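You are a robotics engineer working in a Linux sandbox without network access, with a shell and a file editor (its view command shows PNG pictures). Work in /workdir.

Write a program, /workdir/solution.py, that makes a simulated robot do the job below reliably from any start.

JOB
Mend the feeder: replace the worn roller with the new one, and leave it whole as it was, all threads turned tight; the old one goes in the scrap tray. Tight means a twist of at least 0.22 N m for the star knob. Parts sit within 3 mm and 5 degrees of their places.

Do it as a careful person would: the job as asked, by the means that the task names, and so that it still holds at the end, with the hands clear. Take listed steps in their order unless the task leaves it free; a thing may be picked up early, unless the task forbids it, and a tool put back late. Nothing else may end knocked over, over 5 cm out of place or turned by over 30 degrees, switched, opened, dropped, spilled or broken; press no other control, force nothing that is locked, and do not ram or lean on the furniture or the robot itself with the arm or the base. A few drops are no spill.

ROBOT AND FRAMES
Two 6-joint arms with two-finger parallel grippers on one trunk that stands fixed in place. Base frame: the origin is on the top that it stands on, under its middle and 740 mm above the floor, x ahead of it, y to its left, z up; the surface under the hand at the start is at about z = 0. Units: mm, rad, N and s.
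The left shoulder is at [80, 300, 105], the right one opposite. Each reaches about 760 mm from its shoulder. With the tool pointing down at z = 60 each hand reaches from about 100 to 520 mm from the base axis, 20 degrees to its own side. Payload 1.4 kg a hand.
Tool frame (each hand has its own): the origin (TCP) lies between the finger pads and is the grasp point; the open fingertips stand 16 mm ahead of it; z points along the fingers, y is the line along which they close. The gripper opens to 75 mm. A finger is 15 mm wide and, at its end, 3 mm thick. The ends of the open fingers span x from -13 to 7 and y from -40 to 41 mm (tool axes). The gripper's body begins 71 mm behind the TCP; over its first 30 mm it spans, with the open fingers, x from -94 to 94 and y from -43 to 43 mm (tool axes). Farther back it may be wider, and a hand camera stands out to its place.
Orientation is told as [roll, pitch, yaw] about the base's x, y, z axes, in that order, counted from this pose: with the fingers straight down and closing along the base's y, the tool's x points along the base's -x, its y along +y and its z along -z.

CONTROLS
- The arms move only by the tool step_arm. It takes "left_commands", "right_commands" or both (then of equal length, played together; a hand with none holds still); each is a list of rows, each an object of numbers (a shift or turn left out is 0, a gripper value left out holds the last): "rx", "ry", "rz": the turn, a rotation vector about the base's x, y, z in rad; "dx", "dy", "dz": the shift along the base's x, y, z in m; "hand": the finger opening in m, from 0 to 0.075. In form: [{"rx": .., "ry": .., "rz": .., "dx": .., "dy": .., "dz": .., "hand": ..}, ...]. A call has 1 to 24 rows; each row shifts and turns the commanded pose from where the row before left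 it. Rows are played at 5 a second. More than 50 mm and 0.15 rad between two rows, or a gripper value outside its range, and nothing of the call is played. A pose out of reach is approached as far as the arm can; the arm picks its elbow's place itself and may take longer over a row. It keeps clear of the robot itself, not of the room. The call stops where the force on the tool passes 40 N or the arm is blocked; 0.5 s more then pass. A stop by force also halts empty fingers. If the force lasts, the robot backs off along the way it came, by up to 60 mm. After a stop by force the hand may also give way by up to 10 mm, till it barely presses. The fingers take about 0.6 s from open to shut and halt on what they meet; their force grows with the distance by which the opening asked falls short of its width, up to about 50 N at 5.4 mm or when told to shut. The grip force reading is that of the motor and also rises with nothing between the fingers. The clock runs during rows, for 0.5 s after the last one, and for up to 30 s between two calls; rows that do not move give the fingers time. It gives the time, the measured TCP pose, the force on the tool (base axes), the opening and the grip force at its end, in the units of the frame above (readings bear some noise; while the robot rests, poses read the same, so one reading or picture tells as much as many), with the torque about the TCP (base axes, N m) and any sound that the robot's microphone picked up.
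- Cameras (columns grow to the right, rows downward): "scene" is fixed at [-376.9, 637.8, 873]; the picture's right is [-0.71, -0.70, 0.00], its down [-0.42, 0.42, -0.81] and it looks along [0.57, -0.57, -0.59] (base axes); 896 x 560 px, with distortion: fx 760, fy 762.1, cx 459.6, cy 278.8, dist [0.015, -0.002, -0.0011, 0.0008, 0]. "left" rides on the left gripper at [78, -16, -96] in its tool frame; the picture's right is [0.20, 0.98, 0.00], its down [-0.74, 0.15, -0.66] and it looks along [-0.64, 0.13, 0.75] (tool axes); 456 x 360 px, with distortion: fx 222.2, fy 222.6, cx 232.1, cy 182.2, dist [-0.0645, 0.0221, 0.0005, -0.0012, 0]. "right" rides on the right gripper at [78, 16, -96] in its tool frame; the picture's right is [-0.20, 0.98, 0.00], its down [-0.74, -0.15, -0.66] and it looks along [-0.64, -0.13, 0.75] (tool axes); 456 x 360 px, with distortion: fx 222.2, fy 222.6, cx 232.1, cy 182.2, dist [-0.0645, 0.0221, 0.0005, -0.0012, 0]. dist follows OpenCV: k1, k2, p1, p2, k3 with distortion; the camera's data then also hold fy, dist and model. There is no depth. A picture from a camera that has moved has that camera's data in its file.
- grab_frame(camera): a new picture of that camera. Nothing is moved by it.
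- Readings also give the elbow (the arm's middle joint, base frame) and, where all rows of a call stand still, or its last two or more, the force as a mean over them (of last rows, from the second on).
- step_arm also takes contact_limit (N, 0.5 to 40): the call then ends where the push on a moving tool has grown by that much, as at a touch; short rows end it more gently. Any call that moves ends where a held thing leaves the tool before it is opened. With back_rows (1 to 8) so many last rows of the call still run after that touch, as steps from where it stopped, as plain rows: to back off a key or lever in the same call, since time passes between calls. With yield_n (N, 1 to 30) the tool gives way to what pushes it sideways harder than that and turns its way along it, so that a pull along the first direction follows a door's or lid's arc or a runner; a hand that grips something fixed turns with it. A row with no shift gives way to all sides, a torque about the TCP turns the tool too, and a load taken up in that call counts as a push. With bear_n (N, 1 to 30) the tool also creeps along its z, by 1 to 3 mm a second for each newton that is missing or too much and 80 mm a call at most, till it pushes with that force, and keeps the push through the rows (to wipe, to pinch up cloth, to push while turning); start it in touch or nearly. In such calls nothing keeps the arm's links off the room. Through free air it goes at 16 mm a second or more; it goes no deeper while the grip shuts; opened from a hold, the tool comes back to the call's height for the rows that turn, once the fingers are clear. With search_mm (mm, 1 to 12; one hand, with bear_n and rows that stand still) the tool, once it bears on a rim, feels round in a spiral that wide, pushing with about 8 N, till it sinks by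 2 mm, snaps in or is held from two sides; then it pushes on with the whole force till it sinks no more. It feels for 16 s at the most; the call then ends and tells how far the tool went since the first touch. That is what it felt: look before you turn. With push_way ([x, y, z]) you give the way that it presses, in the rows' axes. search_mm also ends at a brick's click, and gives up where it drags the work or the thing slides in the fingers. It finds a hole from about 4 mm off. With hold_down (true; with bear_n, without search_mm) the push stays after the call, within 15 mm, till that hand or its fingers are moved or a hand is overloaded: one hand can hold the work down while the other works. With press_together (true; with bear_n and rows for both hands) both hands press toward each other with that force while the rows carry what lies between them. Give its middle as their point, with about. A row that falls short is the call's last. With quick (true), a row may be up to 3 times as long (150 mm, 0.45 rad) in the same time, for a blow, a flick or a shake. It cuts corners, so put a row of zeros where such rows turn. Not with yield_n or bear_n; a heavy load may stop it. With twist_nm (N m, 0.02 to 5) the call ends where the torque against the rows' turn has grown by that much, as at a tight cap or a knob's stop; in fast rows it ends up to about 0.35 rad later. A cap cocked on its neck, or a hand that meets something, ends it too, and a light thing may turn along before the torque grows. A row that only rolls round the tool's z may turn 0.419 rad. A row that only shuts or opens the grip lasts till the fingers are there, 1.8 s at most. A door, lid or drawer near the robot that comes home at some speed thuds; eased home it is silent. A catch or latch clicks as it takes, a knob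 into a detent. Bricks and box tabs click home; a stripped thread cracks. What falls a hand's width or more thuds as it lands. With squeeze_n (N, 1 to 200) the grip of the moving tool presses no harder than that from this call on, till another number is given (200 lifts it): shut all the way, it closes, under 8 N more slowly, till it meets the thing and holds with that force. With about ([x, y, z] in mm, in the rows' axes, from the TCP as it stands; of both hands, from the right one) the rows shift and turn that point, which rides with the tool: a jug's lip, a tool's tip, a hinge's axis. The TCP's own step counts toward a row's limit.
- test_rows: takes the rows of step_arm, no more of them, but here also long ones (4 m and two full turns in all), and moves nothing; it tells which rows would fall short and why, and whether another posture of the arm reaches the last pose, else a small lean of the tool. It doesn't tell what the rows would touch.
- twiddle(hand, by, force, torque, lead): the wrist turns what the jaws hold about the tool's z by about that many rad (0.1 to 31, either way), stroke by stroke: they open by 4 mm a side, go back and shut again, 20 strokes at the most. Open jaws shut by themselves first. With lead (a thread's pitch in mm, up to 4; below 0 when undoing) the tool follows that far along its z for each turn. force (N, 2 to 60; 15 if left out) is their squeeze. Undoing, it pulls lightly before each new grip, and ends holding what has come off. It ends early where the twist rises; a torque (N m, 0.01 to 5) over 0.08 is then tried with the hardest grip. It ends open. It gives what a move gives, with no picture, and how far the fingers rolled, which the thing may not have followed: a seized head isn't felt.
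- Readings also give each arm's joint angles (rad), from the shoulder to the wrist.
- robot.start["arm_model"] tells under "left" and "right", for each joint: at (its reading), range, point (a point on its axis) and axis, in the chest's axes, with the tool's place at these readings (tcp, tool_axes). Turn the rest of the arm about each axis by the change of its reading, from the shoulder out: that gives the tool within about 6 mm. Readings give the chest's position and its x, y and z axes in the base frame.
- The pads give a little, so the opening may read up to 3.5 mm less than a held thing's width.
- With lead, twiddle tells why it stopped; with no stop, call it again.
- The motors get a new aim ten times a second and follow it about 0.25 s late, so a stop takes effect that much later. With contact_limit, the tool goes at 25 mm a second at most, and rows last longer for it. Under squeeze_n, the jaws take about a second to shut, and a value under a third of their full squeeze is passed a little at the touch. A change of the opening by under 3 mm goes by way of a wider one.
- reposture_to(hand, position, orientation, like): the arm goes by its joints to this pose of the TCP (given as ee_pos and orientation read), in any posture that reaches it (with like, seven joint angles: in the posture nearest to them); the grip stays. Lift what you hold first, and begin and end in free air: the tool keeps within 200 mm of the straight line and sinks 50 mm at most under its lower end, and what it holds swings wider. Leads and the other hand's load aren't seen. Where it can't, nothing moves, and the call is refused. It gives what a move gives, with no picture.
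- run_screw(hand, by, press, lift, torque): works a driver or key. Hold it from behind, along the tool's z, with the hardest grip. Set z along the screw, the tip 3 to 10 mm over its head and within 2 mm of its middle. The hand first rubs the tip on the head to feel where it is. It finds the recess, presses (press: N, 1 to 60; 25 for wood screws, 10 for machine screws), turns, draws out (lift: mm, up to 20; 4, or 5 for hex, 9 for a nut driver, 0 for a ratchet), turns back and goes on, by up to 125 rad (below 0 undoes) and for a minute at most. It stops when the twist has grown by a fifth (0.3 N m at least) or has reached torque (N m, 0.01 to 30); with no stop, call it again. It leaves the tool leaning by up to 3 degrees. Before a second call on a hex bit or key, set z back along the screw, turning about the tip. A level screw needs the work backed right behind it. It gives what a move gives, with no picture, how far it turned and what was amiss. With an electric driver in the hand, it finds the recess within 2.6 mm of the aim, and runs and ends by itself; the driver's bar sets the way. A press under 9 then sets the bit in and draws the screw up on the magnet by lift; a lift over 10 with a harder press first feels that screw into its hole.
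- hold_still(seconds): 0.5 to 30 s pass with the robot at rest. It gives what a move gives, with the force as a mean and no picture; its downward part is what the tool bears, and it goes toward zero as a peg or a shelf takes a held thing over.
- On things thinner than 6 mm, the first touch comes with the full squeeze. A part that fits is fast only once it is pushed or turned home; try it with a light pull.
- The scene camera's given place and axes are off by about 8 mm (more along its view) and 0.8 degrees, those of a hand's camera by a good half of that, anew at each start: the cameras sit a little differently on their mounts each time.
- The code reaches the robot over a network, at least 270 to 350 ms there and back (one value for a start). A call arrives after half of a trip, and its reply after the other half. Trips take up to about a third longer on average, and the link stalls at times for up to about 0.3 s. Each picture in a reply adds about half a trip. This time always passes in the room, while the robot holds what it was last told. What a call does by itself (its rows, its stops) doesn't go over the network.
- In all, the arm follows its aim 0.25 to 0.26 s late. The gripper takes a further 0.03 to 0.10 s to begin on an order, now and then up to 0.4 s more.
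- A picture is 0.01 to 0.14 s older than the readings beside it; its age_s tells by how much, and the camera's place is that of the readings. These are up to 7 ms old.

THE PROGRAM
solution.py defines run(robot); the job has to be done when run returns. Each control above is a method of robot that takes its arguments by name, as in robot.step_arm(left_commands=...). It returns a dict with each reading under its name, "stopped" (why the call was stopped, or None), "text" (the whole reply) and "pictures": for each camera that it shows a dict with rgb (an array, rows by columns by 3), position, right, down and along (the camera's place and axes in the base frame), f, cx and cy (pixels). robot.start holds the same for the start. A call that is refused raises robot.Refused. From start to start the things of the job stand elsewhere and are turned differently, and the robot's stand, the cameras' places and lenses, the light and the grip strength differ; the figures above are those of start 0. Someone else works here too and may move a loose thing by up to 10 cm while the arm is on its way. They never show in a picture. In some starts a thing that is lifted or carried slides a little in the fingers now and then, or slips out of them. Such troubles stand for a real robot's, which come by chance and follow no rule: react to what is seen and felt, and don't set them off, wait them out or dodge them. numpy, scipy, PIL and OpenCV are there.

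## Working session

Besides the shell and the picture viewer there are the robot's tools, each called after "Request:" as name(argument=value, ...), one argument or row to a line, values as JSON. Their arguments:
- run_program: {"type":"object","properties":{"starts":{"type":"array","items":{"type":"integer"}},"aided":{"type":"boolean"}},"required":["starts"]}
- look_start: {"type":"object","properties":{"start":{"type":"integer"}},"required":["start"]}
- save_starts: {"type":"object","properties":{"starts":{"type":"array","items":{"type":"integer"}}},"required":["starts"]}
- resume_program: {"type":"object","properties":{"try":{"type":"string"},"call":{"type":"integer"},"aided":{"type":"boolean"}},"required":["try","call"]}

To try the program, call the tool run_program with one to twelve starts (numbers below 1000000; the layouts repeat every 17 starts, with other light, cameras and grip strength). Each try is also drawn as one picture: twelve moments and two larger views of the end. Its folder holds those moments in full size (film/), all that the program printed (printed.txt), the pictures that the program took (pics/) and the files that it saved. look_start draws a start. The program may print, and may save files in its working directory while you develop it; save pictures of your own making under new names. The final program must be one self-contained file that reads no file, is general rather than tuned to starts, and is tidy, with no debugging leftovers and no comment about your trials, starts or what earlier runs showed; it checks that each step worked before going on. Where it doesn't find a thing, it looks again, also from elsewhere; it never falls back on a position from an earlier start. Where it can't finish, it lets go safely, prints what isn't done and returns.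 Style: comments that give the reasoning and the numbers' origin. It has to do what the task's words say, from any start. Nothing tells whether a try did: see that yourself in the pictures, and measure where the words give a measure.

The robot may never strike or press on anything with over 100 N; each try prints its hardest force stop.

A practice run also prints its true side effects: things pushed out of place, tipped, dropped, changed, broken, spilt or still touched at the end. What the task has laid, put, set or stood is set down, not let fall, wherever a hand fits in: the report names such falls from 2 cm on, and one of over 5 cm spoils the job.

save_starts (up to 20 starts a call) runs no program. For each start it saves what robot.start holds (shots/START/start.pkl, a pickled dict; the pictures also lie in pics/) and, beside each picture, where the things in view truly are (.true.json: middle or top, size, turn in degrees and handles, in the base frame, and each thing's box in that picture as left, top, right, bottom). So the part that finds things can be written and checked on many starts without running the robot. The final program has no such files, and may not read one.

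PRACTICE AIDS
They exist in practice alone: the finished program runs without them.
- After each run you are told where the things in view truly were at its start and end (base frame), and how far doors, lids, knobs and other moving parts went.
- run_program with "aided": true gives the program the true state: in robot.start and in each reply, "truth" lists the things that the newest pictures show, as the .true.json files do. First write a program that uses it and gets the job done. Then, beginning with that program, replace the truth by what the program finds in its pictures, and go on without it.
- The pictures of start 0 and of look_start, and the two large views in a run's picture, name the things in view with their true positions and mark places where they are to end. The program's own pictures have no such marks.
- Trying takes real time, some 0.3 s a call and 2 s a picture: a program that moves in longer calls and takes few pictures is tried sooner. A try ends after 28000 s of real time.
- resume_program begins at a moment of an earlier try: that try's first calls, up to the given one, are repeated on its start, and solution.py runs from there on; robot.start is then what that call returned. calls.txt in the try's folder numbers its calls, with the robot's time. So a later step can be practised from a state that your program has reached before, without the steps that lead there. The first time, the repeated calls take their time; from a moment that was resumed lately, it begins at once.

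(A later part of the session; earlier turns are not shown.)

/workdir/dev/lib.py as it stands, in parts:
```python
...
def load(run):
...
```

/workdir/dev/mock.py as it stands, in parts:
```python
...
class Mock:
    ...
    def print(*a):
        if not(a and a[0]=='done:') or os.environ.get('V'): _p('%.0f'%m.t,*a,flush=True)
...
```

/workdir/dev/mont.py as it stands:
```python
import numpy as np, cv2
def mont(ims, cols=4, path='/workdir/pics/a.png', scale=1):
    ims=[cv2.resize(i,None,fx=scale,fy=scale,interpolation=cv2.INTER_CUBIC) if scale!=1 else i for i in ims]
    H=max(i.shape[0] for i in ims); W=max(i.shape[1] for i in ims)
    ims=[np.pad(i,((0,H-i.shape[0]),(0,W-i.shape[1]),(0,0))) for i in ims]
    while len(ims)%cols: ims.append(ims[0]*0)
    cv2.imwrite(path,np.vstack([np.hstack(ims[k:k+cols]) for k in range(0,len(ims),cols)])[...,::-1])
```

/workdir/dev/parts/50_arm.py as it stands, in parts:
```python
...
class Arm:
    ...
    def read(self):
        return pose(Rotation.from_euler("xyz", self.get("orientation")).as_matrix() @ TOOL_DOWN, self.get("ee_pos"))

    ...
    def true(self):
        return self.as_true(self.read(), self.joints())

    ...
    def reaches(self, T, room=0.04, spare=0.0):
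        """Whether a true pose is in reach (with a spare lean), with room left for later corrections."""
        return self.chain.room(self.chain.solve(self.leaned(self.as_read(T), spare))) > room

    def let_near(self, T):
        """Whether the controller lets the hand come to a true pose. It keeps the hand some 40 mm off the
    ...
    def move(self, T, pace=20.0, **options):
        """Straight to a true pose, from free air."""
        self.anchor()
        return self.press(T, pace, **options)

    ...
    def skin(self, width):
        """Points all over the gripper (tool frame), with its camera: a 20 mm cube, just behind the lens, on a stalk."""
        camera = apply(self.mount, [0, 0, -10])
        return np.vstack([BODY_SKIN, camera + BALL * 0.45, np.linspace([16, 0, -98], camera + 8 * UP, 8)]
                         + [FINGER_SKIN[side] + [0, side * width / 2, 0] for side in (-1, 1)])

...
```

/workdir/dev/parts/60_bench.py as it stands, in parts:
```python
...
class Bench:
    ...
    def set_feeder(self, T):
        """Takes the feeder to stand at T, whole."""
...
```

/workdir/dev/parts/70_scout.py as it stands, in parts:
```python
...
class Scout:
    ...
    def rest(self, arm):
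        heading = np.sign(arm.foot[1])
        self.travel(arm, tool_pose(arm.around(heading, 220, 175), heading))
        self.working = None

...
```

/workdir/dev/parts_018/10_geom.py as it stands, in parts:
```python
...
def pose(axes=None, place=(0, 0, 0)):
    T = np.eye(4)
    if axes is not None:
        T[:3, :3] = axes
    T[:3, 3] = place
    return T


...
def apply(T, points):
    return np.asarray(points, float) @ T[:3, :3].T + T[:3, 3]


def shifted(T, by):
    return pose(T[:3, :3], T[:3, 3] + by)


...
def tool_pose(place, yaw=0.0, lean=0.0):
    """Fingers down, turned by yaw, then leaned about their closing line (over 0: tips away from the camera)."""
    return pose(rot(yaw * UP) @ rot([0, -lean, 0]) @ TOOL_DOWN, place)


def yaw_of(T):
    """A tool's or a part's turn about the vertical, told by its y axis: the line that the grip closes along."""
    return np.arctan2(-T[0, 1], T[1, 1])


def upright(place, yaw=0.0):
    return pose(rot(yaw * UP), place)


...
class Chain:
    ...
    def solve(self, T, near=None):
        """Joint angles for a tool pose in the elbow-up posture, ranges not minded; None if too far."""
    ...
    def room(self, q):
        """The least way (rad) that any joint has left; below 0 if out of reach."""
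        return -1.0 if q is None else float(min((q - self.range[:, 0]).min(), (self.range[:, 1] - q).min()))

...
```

```bash
cd /workdir; head -40 runs/021_start28/trace.txt | cut -c1-170; python3 - <<'E'
exec(open('/workdir/dev/lib.py').read())
L=load('021_start28')
for e in L:
    if e['what']=='call' and e['name']=='test_rows' and e['n']<44: print(e['n'],list(e['args'])[0],e['reply']['text'][:230])
e=[e for e in L if e['what']=='look'][-1]; print([(p[0],p[3][:3,3],np.degrees(yaw_of(p[3]))) for p in e['parts']])
E
```

```text
413 #0   STATE 7 call 0
413 #1    plan bar _ _ None -> (left,<[0.0, 0.0, 19.0] y180 t0>)  
415 #3      look left fixed 0.95/141 moved [-0.9 -0.3  0. ] [-0.  -0.1  0.2]
415 #3    locate bar _ 0.10 -> True  
423 #5      look left fixed 0.96/202 moved [-0.5 -0.4  0.3] [-0.1 -0.  -0.1]
431 #8      look left NOT FIXED 0.00/0 moved [0. 0. 0.] [0. 0. 0.]
431 #8    locate bar _ 0.28 -> True  2.9s
431 #8    inspect bar -> True  4.0s
431 #8    search bar _ -> None  5.2s
431 #8    track bar _ -> False  5.3s
431 #8 the bar was not where it had been
431 #8    plan bar _ _ None -> None  
431 #8    plan bar _ _ -> None  
431 #24    plan_awkward bar -> None  
449 #26    plan bar _ _ None -> None  
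449 #26    plan bar _ _ -> None  
449 #42    plan_awkward bar -> None  
449 #42 no hand can get hold of the bar
449 #42    plan bar _ _ None -> None  
449 #42    plan bar _ _ -> None  
449 #58    plan_awkward bar -> None  
449 #58 no hand can get hold of the bar
449 #58    plan bar _ _ None -> None  
449 #58    plan bar _ _ -> None  
449 #74    plan_awkward bar -> None  
449 #74 no hand can get hold of the bar
449 #74    plan bar _ _ None -> None  
449 #74    plan bar _ _ -> None  
449 #90    plan_awkward bar -> None  
449 #90 no hand can get hold of the bar
449 #90    plan bar _ _ None -> None  
449 #90    plan bar _ _ -> None  
449 #106    plan_awkward bar -> None  
449 #106 no hand can get hold of the bar
449 #106 giving up, as no hand can get hold of the bar; not done: put on the bar
449 #106 END real 80 cpu 11
1 left_commands every row is in reach
9 left_commands left hand would fall short: row 3 (row 3: the arm would meet the robot's body; short by 61.0 mm and 0.0 rad; no clear posture reaches the last pose from here)
10 right_commands right hand would fall short: row 2, 3 (row 2: the arm would meet the other arm; short by 171.0 mm and 0.367 rad; no clear posture reaches the last pose from here)
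11 left_commands left hand would fall short: row 2, 3 (row 2: the arm would meet the robot's body; short by 29.0 mm and 0.244 rad; no clear posture reaches the last pose from here)
12 left_commands left hand would fall short: row 2, 3 (row 2: the arm would meet the robot's body; short by 28.0 mm and 0.244 rad; no clear posture reaches the last pose from here)
13 left_commands left hand would fall short: row 3 (row 3: the arm would meet the robot's body; short by 29.0 mm and 0.0 rad; no clear posture reaches the last pose from here)
14 left_commands left hand would fall short: row 3 (row 3: the arm would meet the robot's body; short by 27.0 mm and 0.0 rad; no clear posture reaches the last pose from here)
15 left_commands left hand would fall short: row 3 (row 3: the arm would meet the robot's body; short by 43.0 mm and 0.0 rad; no clear posture reaches the last pose from here; it does with the tool turned by [0.122, 0.227, -0.087] rad about the ba
16 left_commands left hand would fall short: row 3 (row 3: the arm would meet the robot's body; short by 42.0 mm and 0.0 rad; no clear posture reaches the last pose from here; it does with the tool turned by [0.122, 0.227, -0.087] rad about the ba
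17 left_commands left hand would fall short: row 3 (row 3: the arm would meet the robot's body; short by 61.0 mm and 0.0 rad; no clear posture reaches the last pose from here)
18 right_commands right hand would fall short: row 2, 3 (row 2: the arm would meet the other arm; short by 171.0 mm and 0.367 rad; no clear posture reaches the last pose from here)
19 left_commands left hand would fall short: row 2, 3 (row 2: the arm would meet the robot's body; short by 29.0 mm and 0.244 rad; no clear posture reaches the last pose from here)
20 left_commands left hand would fall short: row 2, 3 (row 2: the arm would meet the robot's body; short by 28.0 mm and 0.244 rad; no clear posture reaches the last pose from here)
21 left_commands left hand would fall short: row 3 (row 3: the arm would meet the robot's body; short by 29.0 mm and 0.0 rad; no clear posture reaches the last pose from here)
22 left_commands left hand would fall short: row 3 (row 3: the arm would meet the robot's body; short by 27.0 mm and 0.0 rad; no clear posture reaches the last pose from here)
23 left_commands left hand would fall short: row 3 (row 3: the arm would meet the robot's body; short by 43.0 mm and 0.0 rad; no clear posture reaches the last pose from here; it does with the tool turned by [0.122, 0.227, -0.087] rad about the ba
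24 left_commands left hand would fall short: row 3 (row 3: the arm would meet the robot's body; short by 42.0 mm and 0.0 rad; no clear posture reaches the last pose from here; it does with the tool turned by [0.122, 0.227, -0.087] rad about the ba
27 left_commands left hand would fall short: row 3 (row 3: the arm would meet the robot's body; short by 64.0 mm and 0.0 rad; no clear posture reaches the last pose from here)
28 right_commands right hand would fall short: row 3 (row 3: the arm would meet the robot's body; short by 54.0 mm and 0.0 rad; no clear posture reaches the last pose from here)
29 left_commands left hand would fall short: row 2, 3 (row 2: the arm would meet the robot's body; short by 4.0 mm and 0.017 rad; no clear posture reaches the last pose from here)
30 left_commands left hand would fall short: row 2, 3 (row 2: the arm would meet the robot's body; short by 4.0 mm and 0.017 rad; no clear posture reaches the last pose from here)
31 left_commands left hand would fall short: row 3 (row 3: the arm would meet the robot's body; short by 32.0 mm and 0.0 rad; no clear posture reaches the last pose from here)
32 left_commands left hand would fall short: row 3 (row 3: the arm would meet the robot's body; short by 30.0 mm and 0.0 rad; no clear posture reaches the last pose from here)
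33 left_commands left hand would fall short: row 3 (row 3: the arm would meet the robot's body; short by 42.0 mm and 0.0 rad; no clear posture reaches the last pose from here; it does with the tool turned by [0.122, 0.227, -0.087] rad about the ba
34 left_commands left hand would fall short: row 3 (row 3: the arm would meet the robot's body; short by 41.0 mm and 0.0 rad; no clear posture reaches the last pose from here; it does with the tool turned by [0.122, 0.227, -0.087] rad about the ba
35 left_commands left hand would fall short: row 3 (row 3: the arm would meet the robot's body; short by 64.0 mm and 0.0 rad; no clear posture reaches the last pose from here)
36 right_commands right hand would fall short: row 3 (row 3: the arm would meet the robot's body; short by 54.0 mm and 0.0 rad; no clear posture reaches the last pose from here)
37 left_commands left hand would fall short: row 2, 3 (row 2: the arm would meet the robot's body; short by 4.0 mm and 0.017 rad; no clear posture reaches the last pose from here)
38 left_commands left hand would fall short: row 2, 3 (row 2: the arm would meet the robot's body; short by 4.0 mm and 0.017 rad; no clear posture reaches the last pose from here)
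39 left_commands left hand would fall short: row 3 (row 3: the arm would meet the robot's body; short by 32.0 mm and 0.0 rad; no clear posture reaches the last pose from here)
40 left_commands left hand would fall short: row 3 (row 3: the arm would meet the robot's body; short by 30.0 mm and 0.0 rad; no clear posture reaches the last pose from here)
41 left_commands left hand would fall short: row 3 (row 3: the arm would meet the robot's body; short by 42.0 mm and 0.0 rad; no clear posture reaches the last pose from here; it does with the tool turned by [0.122, 0.227, -0.087] rad about the ba
42 left_commands left hand would fall short: row 3 (row 3: the arm would meet the robot's body; short by 41.0 mm and 0.0 rad; no clear posture reaches the last pose from here; it does with the tool turned by [0.122, 0.227, -0.087] rad about the ba
43 left_commands left hand would fall short: row 3 (row 3: the arm would meet the robot's body; short by 64.0 mm and 0.0 rad; no clear posture reaches the last pose from here)
[('roller', array([322.31, 140.91,  22.  ]), np.float64(1.2275443500915546)), ('worn roller', array([275.63, -45.51,   3.73]), np.float64(15.080176607288656)), ('roller', array([319.74, 260.88,  22.  ]), np.float64(1.2275443500915546)), ('collar', array([322.31, 140.91,  64.  ]), np.float64(1.2275443500915546)), ('collar', array([321.03, 200.9 ,  64.  ]), np.float64(-0.0)), ('collar', array([319.74, 260.88,  64.  ]), np.float64(1.2275443500915546)), ('bar', array([ 92.2, 206.8,  -0.9]), np.float64(58.772769347449)), ('right knob', array([204.84,  94.43,  -0.7 ]), np.float64(-59.3978230950737)), ('left knob', array([313.51, 411.39,  -0.64]), np.float64(-0.4565277016101682)), ('new roller', array([321.03, 200.9 ,  22.  ]), np.float64(-135.0)), ('scrap tray', array([280.11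, -47.03,  -0.6 ]), np.float64(-12.897741275200463))]
```

```bash
cd /workdir; cat > solution.py <<'E'
exec(open('/workdir/dev/lib.py').read())
def run(robot):
    job=Job(robot); job.bench.set_feeder(upright([370,-50,0]))
    job.bench.once_bare[:]=True
    for arm in job.arms:
        arm.move(shifted(arm.true(),54*UP)); job.rest(arm)
    B=upright([92,208,0],np.radians(58)); out=[]; t0=time.time()
    for dyaw,side in ((0,0),(0,0.2),(0,-0.2),(0.3,0),(-0.3,0)):
      for arm,flip,lean,off in product(job.arms,(0,np.pi),(-0.58,-0.48,-0.38,-0.2,0,0.35,0.68),range(-120,121,20)):
        T=tool_pose(apply(B,[off,0,9]),yaw_of(B)+flip+dyaw,lean); T=pose(rot(B[:3,0]*side)@T[:3,:3],T[:3,3])@pose(None,-GRIP_POINT)
        if not arm.reaches(T,0.03): continue
        P=apply(T,arm.skin(50))
        if np.linalg.norm(P[:,None,:2]-[[60,300],[0,0]],axis=2).min()<35 or time.time()-t0>400: continue
        ok=arm.let_near(T); out.append((dyaw,side,arm.side,round(flip),lean,off,ok))
        if ok: print(out[-1],np.linalg.norm(P[:,None,:2]-[[60,300],[0,0]],axis=2).min(0).round(),round(arm.chain.room(arm.chain.solve(T)),2))
    print(len(out))
E
for l in $(seq 0 16); do [ -f /tmp/mk/b_$l.txt ] && grep -E 'MOCK|RESULT|Error|^[0-9]+ [a-z]' /tmp/mk/b_$l.txt | grep -v -E 'done:|slide' | tail -n 9 | cut -c1-170; done
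```

```text
299    MOCK moved collar1 [-4.45 19.01  0.  ]
350    MOCK moved collar1 [ 2.61 47.64  0.  ]
374 the collar was not where it had been
424 the collar does not go onto its seat
449    MOCK moved knob0 [  2.89 -23.35   0.  ]
461    MOCK moved bar [-20.25 -16.39   0.  ]
469 the bar was not where it had been
505 the right knob was not where it had been
RESULT ['0', '6', 'mms'] ('OK', [0.32, 0.43]) tests 6 sim 727 calls 324 pics 87 cpu 44 (mock 21)
143    MOCK moved tray [-62.21 -68.12   0.  ]
282    MOCK moved new [ 28.61 -11.35   0.  ]
322    MOCK moved knob0 [-59.63  26.55   0.  ]
326    MOCK moved tray [ 68.55 -58.12   0.  ]
354 the worn roller cannot be brought to its place with this grip
420 the new roller was not where it had been
517 the right knob was not where it had been
RESULT ['1', '6', 'mms'] ('OK', [0.43, 0.32]) tests 27 sim 738 calls 340 pics 84 cpu 56 (mock 19)
79    MOCK moved new [-57.52 -23.5    0.  ]
87    MOCK moved new [-6.25 23.93  0.  ]
112    MOCK moved new [-39.38 -33.63   0.  ]
130    MOCK moved knob1 [ 4.72 48.25  0.  ]
326 the new roller was not where it had been
524 the left knob was not where it had been
RESULT ['2', '6', 'mms'] ('OK', [0.43, 0.43]) tests 2 sim 633 calls 268 pics 70 cpu 32 (mock 18)
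512 the left hand was stopped on its way
515 the left hand was stopped on its way
519 the left hand was stopped on its way
522 the left hand was stopped on its way
525 the left hand was stopped on its way
528 the left hand was stopped on its way
531 the left hand was stopped on its way
531 the hands are not clear: the left hand was stopped on its way
RESULT ['3', '6', 'mms'] (('FAIL', ['knob0', 'knob1']), [0.0, 0.0]) tests 148 sim 531 calls 385 pics 60 cpu 45 (mock 14)
212    MOCK moved tray [-6.35 45.67  0.  ]
307    MOCK moved collar1 [-69.46  13.91   0.  ]
357 the collar was not where it had been
385    MOCK moved knob1 [-36.23  48.96   0.  ]
530 the left knob was not where it had been
RESULT ['4', '6', 'mms'] ('OK', [0.43, 0.43]) tests 7 sim 638 calls 274 pics 71 cpu 33 (mock 17)
93    MOCK moved new [-20.64  64.19   0.  ]
346 the new roller was not where it had been
359    MOCK moved knob1 [46.84  6.15  0.  ]
362 the new roller has turned in the fingers
587 the left knob was not where it had been
RESULT ['5', '6', 'mms'] ('OK', [0.43, 0.32]) tests 13 sim 696 calls 314 pics 80 cpu 36 (mock 19)
357    MOCK moved bar [-52.97 -57.25   0.  ]
372 the bar was not where it had been
RESULT ['6', '6', 'mms'] ('OK', [0.43, 0.43]) tests 5 sim 608 calls 260 pics 65 cpu 28 (mock 14)
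143    MOCK moved tray [ -2.09 -52.25   0.  ]
279    MOCK moved knob0 [-9.38 17.79  0.  ]
303    MOCK moved bar [-15.35  37.66   0.  ]
355    MOCK moved collar1 [ 8.02 12.35  0.  ]
430 the bar was not where it had been
476 the right knob was not where it had been
RESULT ['7', '6', 'mms'] ('OK', [0.43, 0.43]) tests 5 sim 698 calls 296 pics 76 cpu 36 (mock 16)
109    MOCK moved new [  1.46 -58.5    0.  ]
112    MOCK moved new [ -4.56 -23.25   0.  ]
292    MOCK moved new [-25.24 -46.88   0.  ]
327 the new roller was not where it had been
412    MOCK moved knob0 [-5.78 16.38  0.  ]
422 the right knob was not where it had been
RESULT ['8', '6', 'mms'] ('OK', [0.43, 0.43]) tests 5 sim 639 calls 272 pics 70 cpu 31 (mock 18)
290    MOCK moved collar1 [ 32.35 -66.8    0.  ]
292    MOCK moved tray [-18.02 -28.57   0.  ]
327    MOCK t=327 OUT of reach robot's body [136.26 439.76  35.47]
327 the left hand met something on its way down
368 the collar was not where it had been
RESULT ['9', '6', 'mms'] ('OK', [0.43, 0.43]) tests 5 sim 637 calls 273 pics 70 cpu 37 (mock 17)
248    MOCK moved new [-17.66  52.82   0.  ]
343 the new roller was not where it had been
358    MOCK moved bar [8.19 6.13 0.  ]
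363    MOCK moved bar [ 5.83 44.08  0.  ]
367    MOCK moved bar [  2.35 -24.67   0.  ]
407 the bar was not where it had been
RESULT ['10', '6', 'mms'] ('OK', [0.43, 0.43]) tests 2 sim 665 calls 281 pics 73 cpu 45 (mock 21)
380    MOCK moved knob0 [-64.48  13.06   0.  ]
389 the right knob was not where it had been
RESULT ['11', '6', 'mms'] ('OK', [0.43, 0.43]) tests 7 sim 604 calls 261 pics 65 cpu 32 (mock 18)
61    MOCK moved new [-59.82  35.96   0.  ]
317 the new roller was not where it had been
371 the new roller does not go onto its seat
413    MOCK moved collar1 [15.08 62.8   0.  ]
424 the collar was not where it had been
477    MOCK moved knob0 [-13.61  10.68   0.  ]
486 the right knob was not where it had been
```

Request:
run_program(
  starts=[0],
  aided=true,
)

```text
start 0: the program ran to its end; ended at 174 s after 404 calls; force stops 0; side effects: none; picture: runs/022_start0/film.png
truly, at the start (base frame, mm): rubber roller middle [370.0, 10.0, 43.0], turned -90.0 degrees; brass collar middle [370.0, 10.0, 73.0], turned -90.0 degrees; new roller middle [387.0, 272.0, 21.0], turned 31.0 degrees; brass collar middle [370.0, -50.0, 73.0], turned -90.0 degrees; rubber roller middle [370.0, -110.0, 43.0], turned -90.0 degrees; brass collar middle [370.0, -110.0, 73.0], turned -90.0 degrees; bridge bar middle [370.0, -50.0, 90.0], turned -90.0 degrees; star knob middle [370.0, 65.0, 110.0], turned -90.0 degrees; star knob middle [370.0, -165.0, 110.0], turned -90.0 degrees; worn roller middle [370.0, -50.0, 43.0], turned -90.0 degrees; scrap tray top [395.0, -341.0, 4.0], turned -115.0 degrees; scrap tray middle [395.0, -341.0, 18.0], turned -115.0 degrees; leaflet middle [655.0, -90.0, 133.0], turned -72.0 degrees; edge band roll middle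 [700.0, -550.0, 11.0], turned -65.0 degrees
truly, at the end (base frame, mm): rubber roller middle [370.0, 10.0, 43.0], turned -90.0 degrees; brass collar middle [370.0, 10.0, 73.0], turned -90.0 degrees; new roller middle [387.0, 272.0, 21.0], turned 31.0 degrees; brass collar middle [370.0, -50.0, 73.0], turned -90.0 degrees; rubber roller middle [370.0, -110.0, 43.0], turned -90.0 degrees; brass collar middle [370.0, -110.0, 73.0], turned -90.0 degrees; bridge bar middle [370.0, -50.0, 90.0], turned -90.0 degrees; star knob middle [370.0, 65.0, 110.0], turned -90.0 degrees; star knob middle [370.0, -165.0, 110.0], turned -90.0 degrees; worn roller middle [370.0, -50.0, 43.0], turned -90.0 degrees; scrap tray top [395.0, -341.0, 4.0], turned -115.0 degrees; scrap tray middle [395.0, -341.0, 18.0], turned -115.0 degrees
(0, 0, 'left', 0, -0.58, 100, True) [ 55. 300.] 0.42
(0, 0, 'left', 0, -0.58, 120, True) [ 67. 320.] 0.4
(0, 0, 'left', 0, -0.48, 100, True) [ 55. 285.] 0.44
(0, 0, 'left', 0, -0.48, 120, True) [ 68. 305.] 0.43
(0, 0, 'left', 0, -0.38, 100, True) [ 55. 271.] 0.45
(0, 0, 'left', 0, -0.38, 120, True) [ 68. 291.] 0.46
(0, 0, 'left', 0, -0.2, 120, True) [ 67. 266.] 0.49
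(0, 0, 'right', 0, 0, -100, True) [72. 48.] 0.32
(0, 0.2, 'left', 0, -0.58, 100, True) [ 55. 300.] 0.38
(0, 0.2, 'left', 0, -0.58, 120, True) [ 68. 320.] 0.36
(0, 0.2, 'left', 0, -0.48, 100, True) [ 55. 285.] 0.39
(0, 0.2, 'left', 0, -0.48, 120, True) [ 68. 305.] 0.38
(0, 0.2, 'left', 0, -0.38, 100, True) [ 55. 270.] 0.41
(0, 0.2, 'left', 0, -0.38, 120, True) [ 68. 290.] 0.41
(0, 0.2, 'left', 0, -0.2, 120, True) [ 68. 266.] 0.44
(0, 0.2, 'left', 3, -0.2, -60, True) [85. 51.] 0.47
(0, 0.2, 'left', 3, 0, -80, True) [82. 49.] 0.57
(0, 0.2, 'left', 3, 0, -60, True) [72. 69.] 0.55
(0, 0.2, 'left', 3, 0.35, -120, True) [81. 35.] 0.57
(0, 0.2, 'left', 3, 0.35, -100, True) [70. 55.] 0.53
(0, 0.2, 'left', 3, 0.35, -80, True) [59. 75.] 0.49
(0, -0.2, 'left', 0, -0.58, 100, True) [ 54. 302.] 0.44
(0, -0.2, 'left', 0, -0.58, 120, True) [ 64. 322.] 0.43
(0, -0.2, 'left', 0, -0.48, 120, True) [ 58. 308.] 0.46
(0, -0.2, 'left', 0, -0.38, 120, True) [ 51. 293.] 0.49
(0.3, 0, 'left', 0, -0.58, 120, True) [ 65. 324.] 0.43
(0.3, 0, 'left', 0, -0.48, 120, True) [ 65. 311.] 0.45
(0.3, 0, 'left', 0, -0.38, 120, True) [ 63. 298.] 0.47
(0.3, 0, 'left', 3, -0.2, -60, True) [62. 53.] 0.52
(-0.3, 0, 'left', 0, -0.58, 80, True) [ 48. 273.] 0.41
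(-0.3, 0, 'left', 0, -0.58, 100, True) [ 59. 293.] 0.39
(-0.3, 0, 'left', 0, -0.58, 120, True) [ 73. 313.] 0.38
(-0.3, 0, 'left', 0, -0.48, 80, True) [ 48. 260.] 0.43
(-0.3, 0, 'left', 0, -0.48, 100, True) [ 59. 280.] 0.42
(-0.3, 0, 'left', 0, -0.48, 120, True) [ 73. 300.] 0.41
(-0.3, 0, 'left', 0, -0.38, 80, True) [ 49. 248.] 0.44
(-0.3, 0, 'left', 0, -0.38, 100, True) [ 59. 268.] 0.45
(-0.3, 0, 'left', 0, -0.38, 120, True) [ 66. 288.] 0.45
(-0.3, 0, 'left', 0, -0.2, 100, True) [ 58. 247.] 0.47
(-0.3, 0, 'left', 0, -0.2, 120, True) [ 55. 267.] 0.49
(-0.3, 0, 'left', 0, 0, 120, True) [ 52. 245.] 0.43
(-0.3, 0, 'left', 3, 0.35, -100, True) [84. 46.] 0.47
(-0.3, 0, 'left', 3, 0.68, -120, True) [90. 56.] 0.34
400
```

```bash
cd /workdir; grep -n -B25 -A6 -m1 'stopped on its way' /tmp/mk/b_3.txt | cut -c1-170; grep MOCK /tmp/mk/b_3.txt; for l in 12 13 14 15 16; do grep -E 'MOCK|RESULT|Error|^[0-9]+ [a-z]' /tmp/mk/b_$l.txt | grep -v -E 'done:|slide' | tail -n 9 | cut -c1-170; done; echo; grep -B14 -A12 'does not go onto' /tmp/mk/b_0.txt /tmp/mk/b_12.txt -h | cut -c1-150
```

```text
70-378    plan bar _ _ None -> (left,<[0.0, 0.0, 19.0] y180 t0>)  
71-383    track bar _ -> True  
72-392    take left bar <[0.0, 0.0, 19.0] y180 t0> -> None  
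73-399    carry left _ -> (_,<[271.6, 297.8, 83.0] y90 t0>)  
74-401    line_up left <[271.6, 297.8, 83.0] y90 t0> -> None  
75-402    push_to left <[271.6, 297.8, 83.0] y90 t0> 101.50 2 -> True  
76-404    push_to left <[271.6, 297.8, 83.0] y90 t0> 83.00 6 -> True  
77-407    insert left -> None  1.8s
78-407 done: put on the bar
79-407    winder right knob -> W(left,0,90)  
80-407    plan right knob _ _ _ -> (left,<[0.0, 0.0, 24.0] y60 t0>)  
81-412    locate right knob _ 0.10 -> True  
82-421    locate right knob _ 0.28 -> True  1.7s
83-421    inspect right knob -> True  2.8s
84-421    search right knob _ -> None  3.4s
85-421    track right knob _ -> False  3.5s
86-421 the right knob was not where it had been
87-421    winder right knob -> W(left,0,90)  
88-426    plan right knob _ _ _ -> None  
89-456    plan right knob _ _ -> None  1.6s
90-461    plan_awkward right knob -> (left,<[3.0, -0.0, 23.6] y-0 t17>)  
91-469    track right knob _ -> True  
92-478    take left right knob <[3.0, -0.0, 23.6] y-0 t17> -> None  1.5s
93-481    carry left _ -> (_,<[45.0, 90.0, 0.0] y-15 t0>)  
94-488    MOCK t=488 OUT of reach robot's body [58.91 85.82 25.59]
95:491 the left hand was stopped on its way
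96-491    winder right knob -> W(left,0,90)  
97-491    plan right knob _ _ _ -> None  
98-491    plan right knob _ _ -> None  
99-493    plan_awkward right knob -> (left,<[3.5, 6.1, 21.1] y-120 t45>)  
100-497 the left hand was stopped on its way
101-497    winder right knob -> W(left,0,90)  
301    MOCK moved knob0 [-16.37  50.84   0.  ]
303    MOCK moved collar1 [-42.43  13.8    0.  ]
488    MOCK t=488 OUT of reach robot's body [58.91 85.82 25.59]
61    MOCK moved new [-59.82  35.96   0.  ]
317 the new roller was not where it had been
371 the new roller does not go onto its seat
413    MOCK moved collar1 [15.08 62.8   0.  ]
424 the collar was not where it had been
477    MOCK moved knob0 [-13.61  10.68   0.  ]
486 the right knob was not where it had been
RESULT ['12', '6', 'mms'] ('OK', [0.43, 0.43]) tests 11 sim 701 calls 316 pics 81 cpu 40 (mock 21)
287    MOCK moved collar1 [-39.49  21.29   0.  ]
342    MOCK moved collar1 [-5.33 41.06  0.  ]
351 the collar was not where it had been
401    MOCK moved knob0 [-64.09 -46.89   0.  ]
403    MOCK moved knob0 [ 17.92 -27.28   0.  ]
412 the right knob was not where it had been
474 the right knob does not take the thread
RESULT ['13', '6', 'mms'] ('OK', [0.43, 0.32]) tests 3 sim 714 calls 316 pics 79 cpu 38 (mock 21)
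86    MOCK moved new [-31.55  46.47   0.  ]
346    MOCK moved new [-0.52 -9.28  0.  ]
355    MOCK moved knob1 [ 16.51 -11.29   0.  ]
357    MOCK moved knob1 [-54.75  49.58   0.  ]
358 the new roller was not where it had been
565 the left knob was not where it had been
RESULT ['14', '6', 'mms'] ('OK', [0.43, 0.43]) tests 5 sim 674 calls 288 pics 73 cpu 40 (mock 20)
257    MOCK moved new [ -0.75 -22.19   0.  ]
302    MOCK moved collar1 [-8.66 -0.74  0.  ]
310 the new roller was not where it had been
323    MOCK moved bar [12.98 57.34  0.  ]
369    MOCK t=369 COLLISION hand bar 6.4 [283.21 238.77  18.56]
369 the fingers closed to 0 mm on the bar
526    MOCK moved knob1 [-45.38  34.22   0.  ]
535 the left knob was not where it had been
RESULT ['15', '6', 'mms'] ('OK', [0.43, 0.43]) tests 2 sim 644 calls 282 pics 73 cpu 44 (mock 20)
288    MOCK moved knob0 [-41.39 -12.77   0.  ]
357    MOCK moved bar [-39.97   9.27   0.  ]
370 the bar was not where it had been
403 the right knob was not where it had been
RESULT ['16', '6', 'mms'] ('OK', [0.43, 0.43]) tests 4 sim 619 calls 265 pics 68 cpu 35 (mock 18)

387    take right collar <[0.0, 0.0, 20.0] y75 t0> -> None  
389    carry right _ -> (_,<[370.7, -52.4, 64.0] y45 t0>)  
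391    line_up right <[370.7, -52.4, 64.0] y45 t0> -> None  
393    MOCK slide collar1 [-0.13  0.    0.27  0.   -0.06  0.  ]
398    feel_around right <[370.7, -52.4, 88.0] y45 t0> -> None  
399    push_to right <[370.7, -52.4, 64.0] y45 t0> 89.00 2 -> False  
403    line_up right <[370.7, -52.4, 64.0] y45 t0> -> None  
410    MOCK slide collar1 [ 0.67  0.    0.21  0.   -0.02  0.  ]
410    feel_around right <[370.7, -52.4, 88.2] y45 t0> -> None  
411    push_to right <[370.7, -52.4, 64.0] y45 t0> 89.00 2 -> False  
415    line_up right <[370.7, -52.4, 64.0] y45 t0> -> None  
418    MOCK slide collar1 [-0.01  0.    1.99  0.    0.03  0.  ]
422    feel_around right <[370.7, -52.4, 88.4] y45 t0> -> None  
423    push_to right <[370.7, -52.4, 64.0] y45 t0> 89.00 2 -> False  
424 the collar does not go onto its seat
426    carry right _ -> (_,<[270.0, -60.0, 0.0] y-0 t0>)  
437    track collar _ -> True  
437    put right <[270.0, -60.0, 0.0] y-0 t0> -> None  
437    plan collar _ _ None -> (right,<[0.0, 0.0, 20.0] y75 t0>)  
439    track collar _ -> True  
447    take right collar <[0.0, 0.0, 20.0] y75 t0> -> None  
449    MOCK moved knob0 [  2.89 -23.35   0.  ]
450    carry right _ -> (_,<[370.7, -52.4, 64.0] y45 t0>)  
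452    line_up right <[370.7, -52.4, 64.0] y45 t0> -> None  
454    push_to right <[370.7, -52.4, 64.0] y45 t0> 89.00 2 -> True  
456    push_to right <[370.7, -52.4, 64.0] y45 t0> 64.00 6 -> True  
458    insert right -> None  
--
318    plan new roller _ _ None -> (left,<[0.0, 0.0, 37.0] y60 t0>)  
321    track new roller _ -> True  
329    take left new roller <[0.0, 0.0, 37.0] y60 t0> -> None  
333    MOCK slide new [-2.01  0.    3.83  0.   -0.11  0.  ]
336    carry left _ -> (_,<[321.4, 250.8, 22.0] y-150 t0>)  
339    line_up left <[321.4, 250.8, 22.0] y-150 t0> -> None  
346    feel_around left <[321.4, 250.8, 88.7] y-150 t0> -> None  
347    push_to left <[321.4, 250.8, 22.0] y-150 t0> 89.00 2 -> False  
349    line_up left <[321.4, 250.8, 22.0] y-150 t0> -> None  
357    feel_around left <[321.4, 250.8, 88.7] y-150 t0> -> None  
358    push_to left <[321.4, 250.8, 22.0] y-150 t0> 89.00 2 -> False  
361    line_up left <[321.4, 250.8, 22.0] y-150 t0> -> None  
368    feel_around left <[321.4, 250.8, 88.7] y-150 t0> -> None  
370    push_to left <[321.4, 250.8, 22.0] y-150 t0> 89.00 2 -> False  
371 the new roller does not go onto its seat
376    MOCK slide new [0.87 0.   0.93 0.   0.   0.  ]
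376    carry left _ -> (_,<[240.0, 450.0, 0.0] y-15 t0>)  
386    track new roller _ -> True  
386    put left <[240.0, 450.0, 0.0] y-15 t0> -> None  
386    plan new roller _ _ None -> (left,<[0.0, 0.0, 37.0] y60 t0>)  
388    track new roller _ -> True  
396    take left new roller <[0.0, 0.0, 37.0] y60 t0> -> None  
401    carry left _ -> (_,<[321.4, 250.8, 22.0] y-150 t0>)  
403    line_up left <[321.4, 250.8, 22.0] y-150 t0> -> None  
405    push_to left <[321.4, 250.8, 22.0] y-150 t0> 89.00 2 -> True  
409    push_to left <[321.4, 250.8, 22.0] y-150 t0> 22.00 6 -> True  
411    insert left -> None  1.6s
```

```bash
cd /workdir; grep -B8 -A12 'COLLISION hand bar' /tmp/mk/b_15.txt | cut -c1-150; grep -B16 -A3 'does not take' /tmp/mk/b_13.txt | cut -c1-150
```

```text
350    carry left _ -> (_,<[368.9, 148.1, 64.0] y15 t0>)  
352    line_up left <[368.9, 148.1, 64.0] y15 t0> -> None  
354    push_to left <[368.9, 148.1, 64.0] y15 t0> 89.00 2 -> True  
356    push_to left <[368.9, 148.1, 64.0] y15 t0> 64.00 6 -> True  
359    insert left -> None  
359 done: put on the collar
359    plan bar _ _ None -> (left,<[0.0, 0.0, 19.0] y180 t0>)  
363    track bar _ -> True  
369    MOCK t=369 COLLISION hand bar 6.4 [283.21 238.77  18.56]
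369 the fingers closed to 0 mm on the bar
376    locate bar _ 0.10 -> True  
384    locate bar _ 0.28 -> True  2.5s
384    inspect bar -> True  3.9s
384    search bar -> None  5.5s
384    plan bar _ _ None -> (left,<[0.0, 0.0, 22.0] y180 t0>)  
387    track bar _ -> True  
395    take left bar <[0.0, 0.0, 22.0] y180 t0> -> None  1.7s
398    carry left _ -> (_,<[368.9, 148.1, 83.0] y90 t0>)  
400    line_up left <[368.9, 148.1, 83.0] y90 t0> -> None  
402    push_to left <[368.9, 148.1, 83.0] y90 t0> 101.50 2 -> True  
404    push_to left <[368.9, 148.1, 83.0] y90 t0> 83.00 6 -> True  
412 the right knob was not where it had been
412    winder right knob -> W(left,0.17,60)  
412    plan right knob _ _ _ -> (left,<[-0.8, 1.5, 23.9] y-60 t10>)  
415    track right knob _ -> True  
424    take left right knob <[-0.8, 1.5, 23.9] y-60 t10> -> None  
425    MOCK slide knob0 [-1.57  0.    1.19  0.   -0.1   0.  ]
426    MOCK slide knob0 [-1.72  0.    0.62  0.   -0.03  0.  ]
427    carry left _ -> (_,<[370.4, 35.0, 97.0] y45 t0>)  
429    line_up left <[370.4, 35.0, 97.0] y45 t0> -> None  
435    pulls_off -> True  
441    line_up left <[370.4, 35.0, 97.0] y45 t0> -> None  
448    feel_around left <[370.4, 35.0, 100.0] y45 t0> -> None  
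453    pulls_off -> True  
458    line_up left <[370.4, 35.0, 97.0] y45 t0> -> None  
466    feel_around left <[370.4, 35.0, 100.0] y45 t0> -> None  
470    pulls_off -> True  
474 the right knob does not take the thread
474    winder right knob -> W(left,0.17,60)  
477    carry left _ -> (_,<[270.0, 75.0, 0.0] y-15 t0>)  
487    track right knob _ -> True  
```

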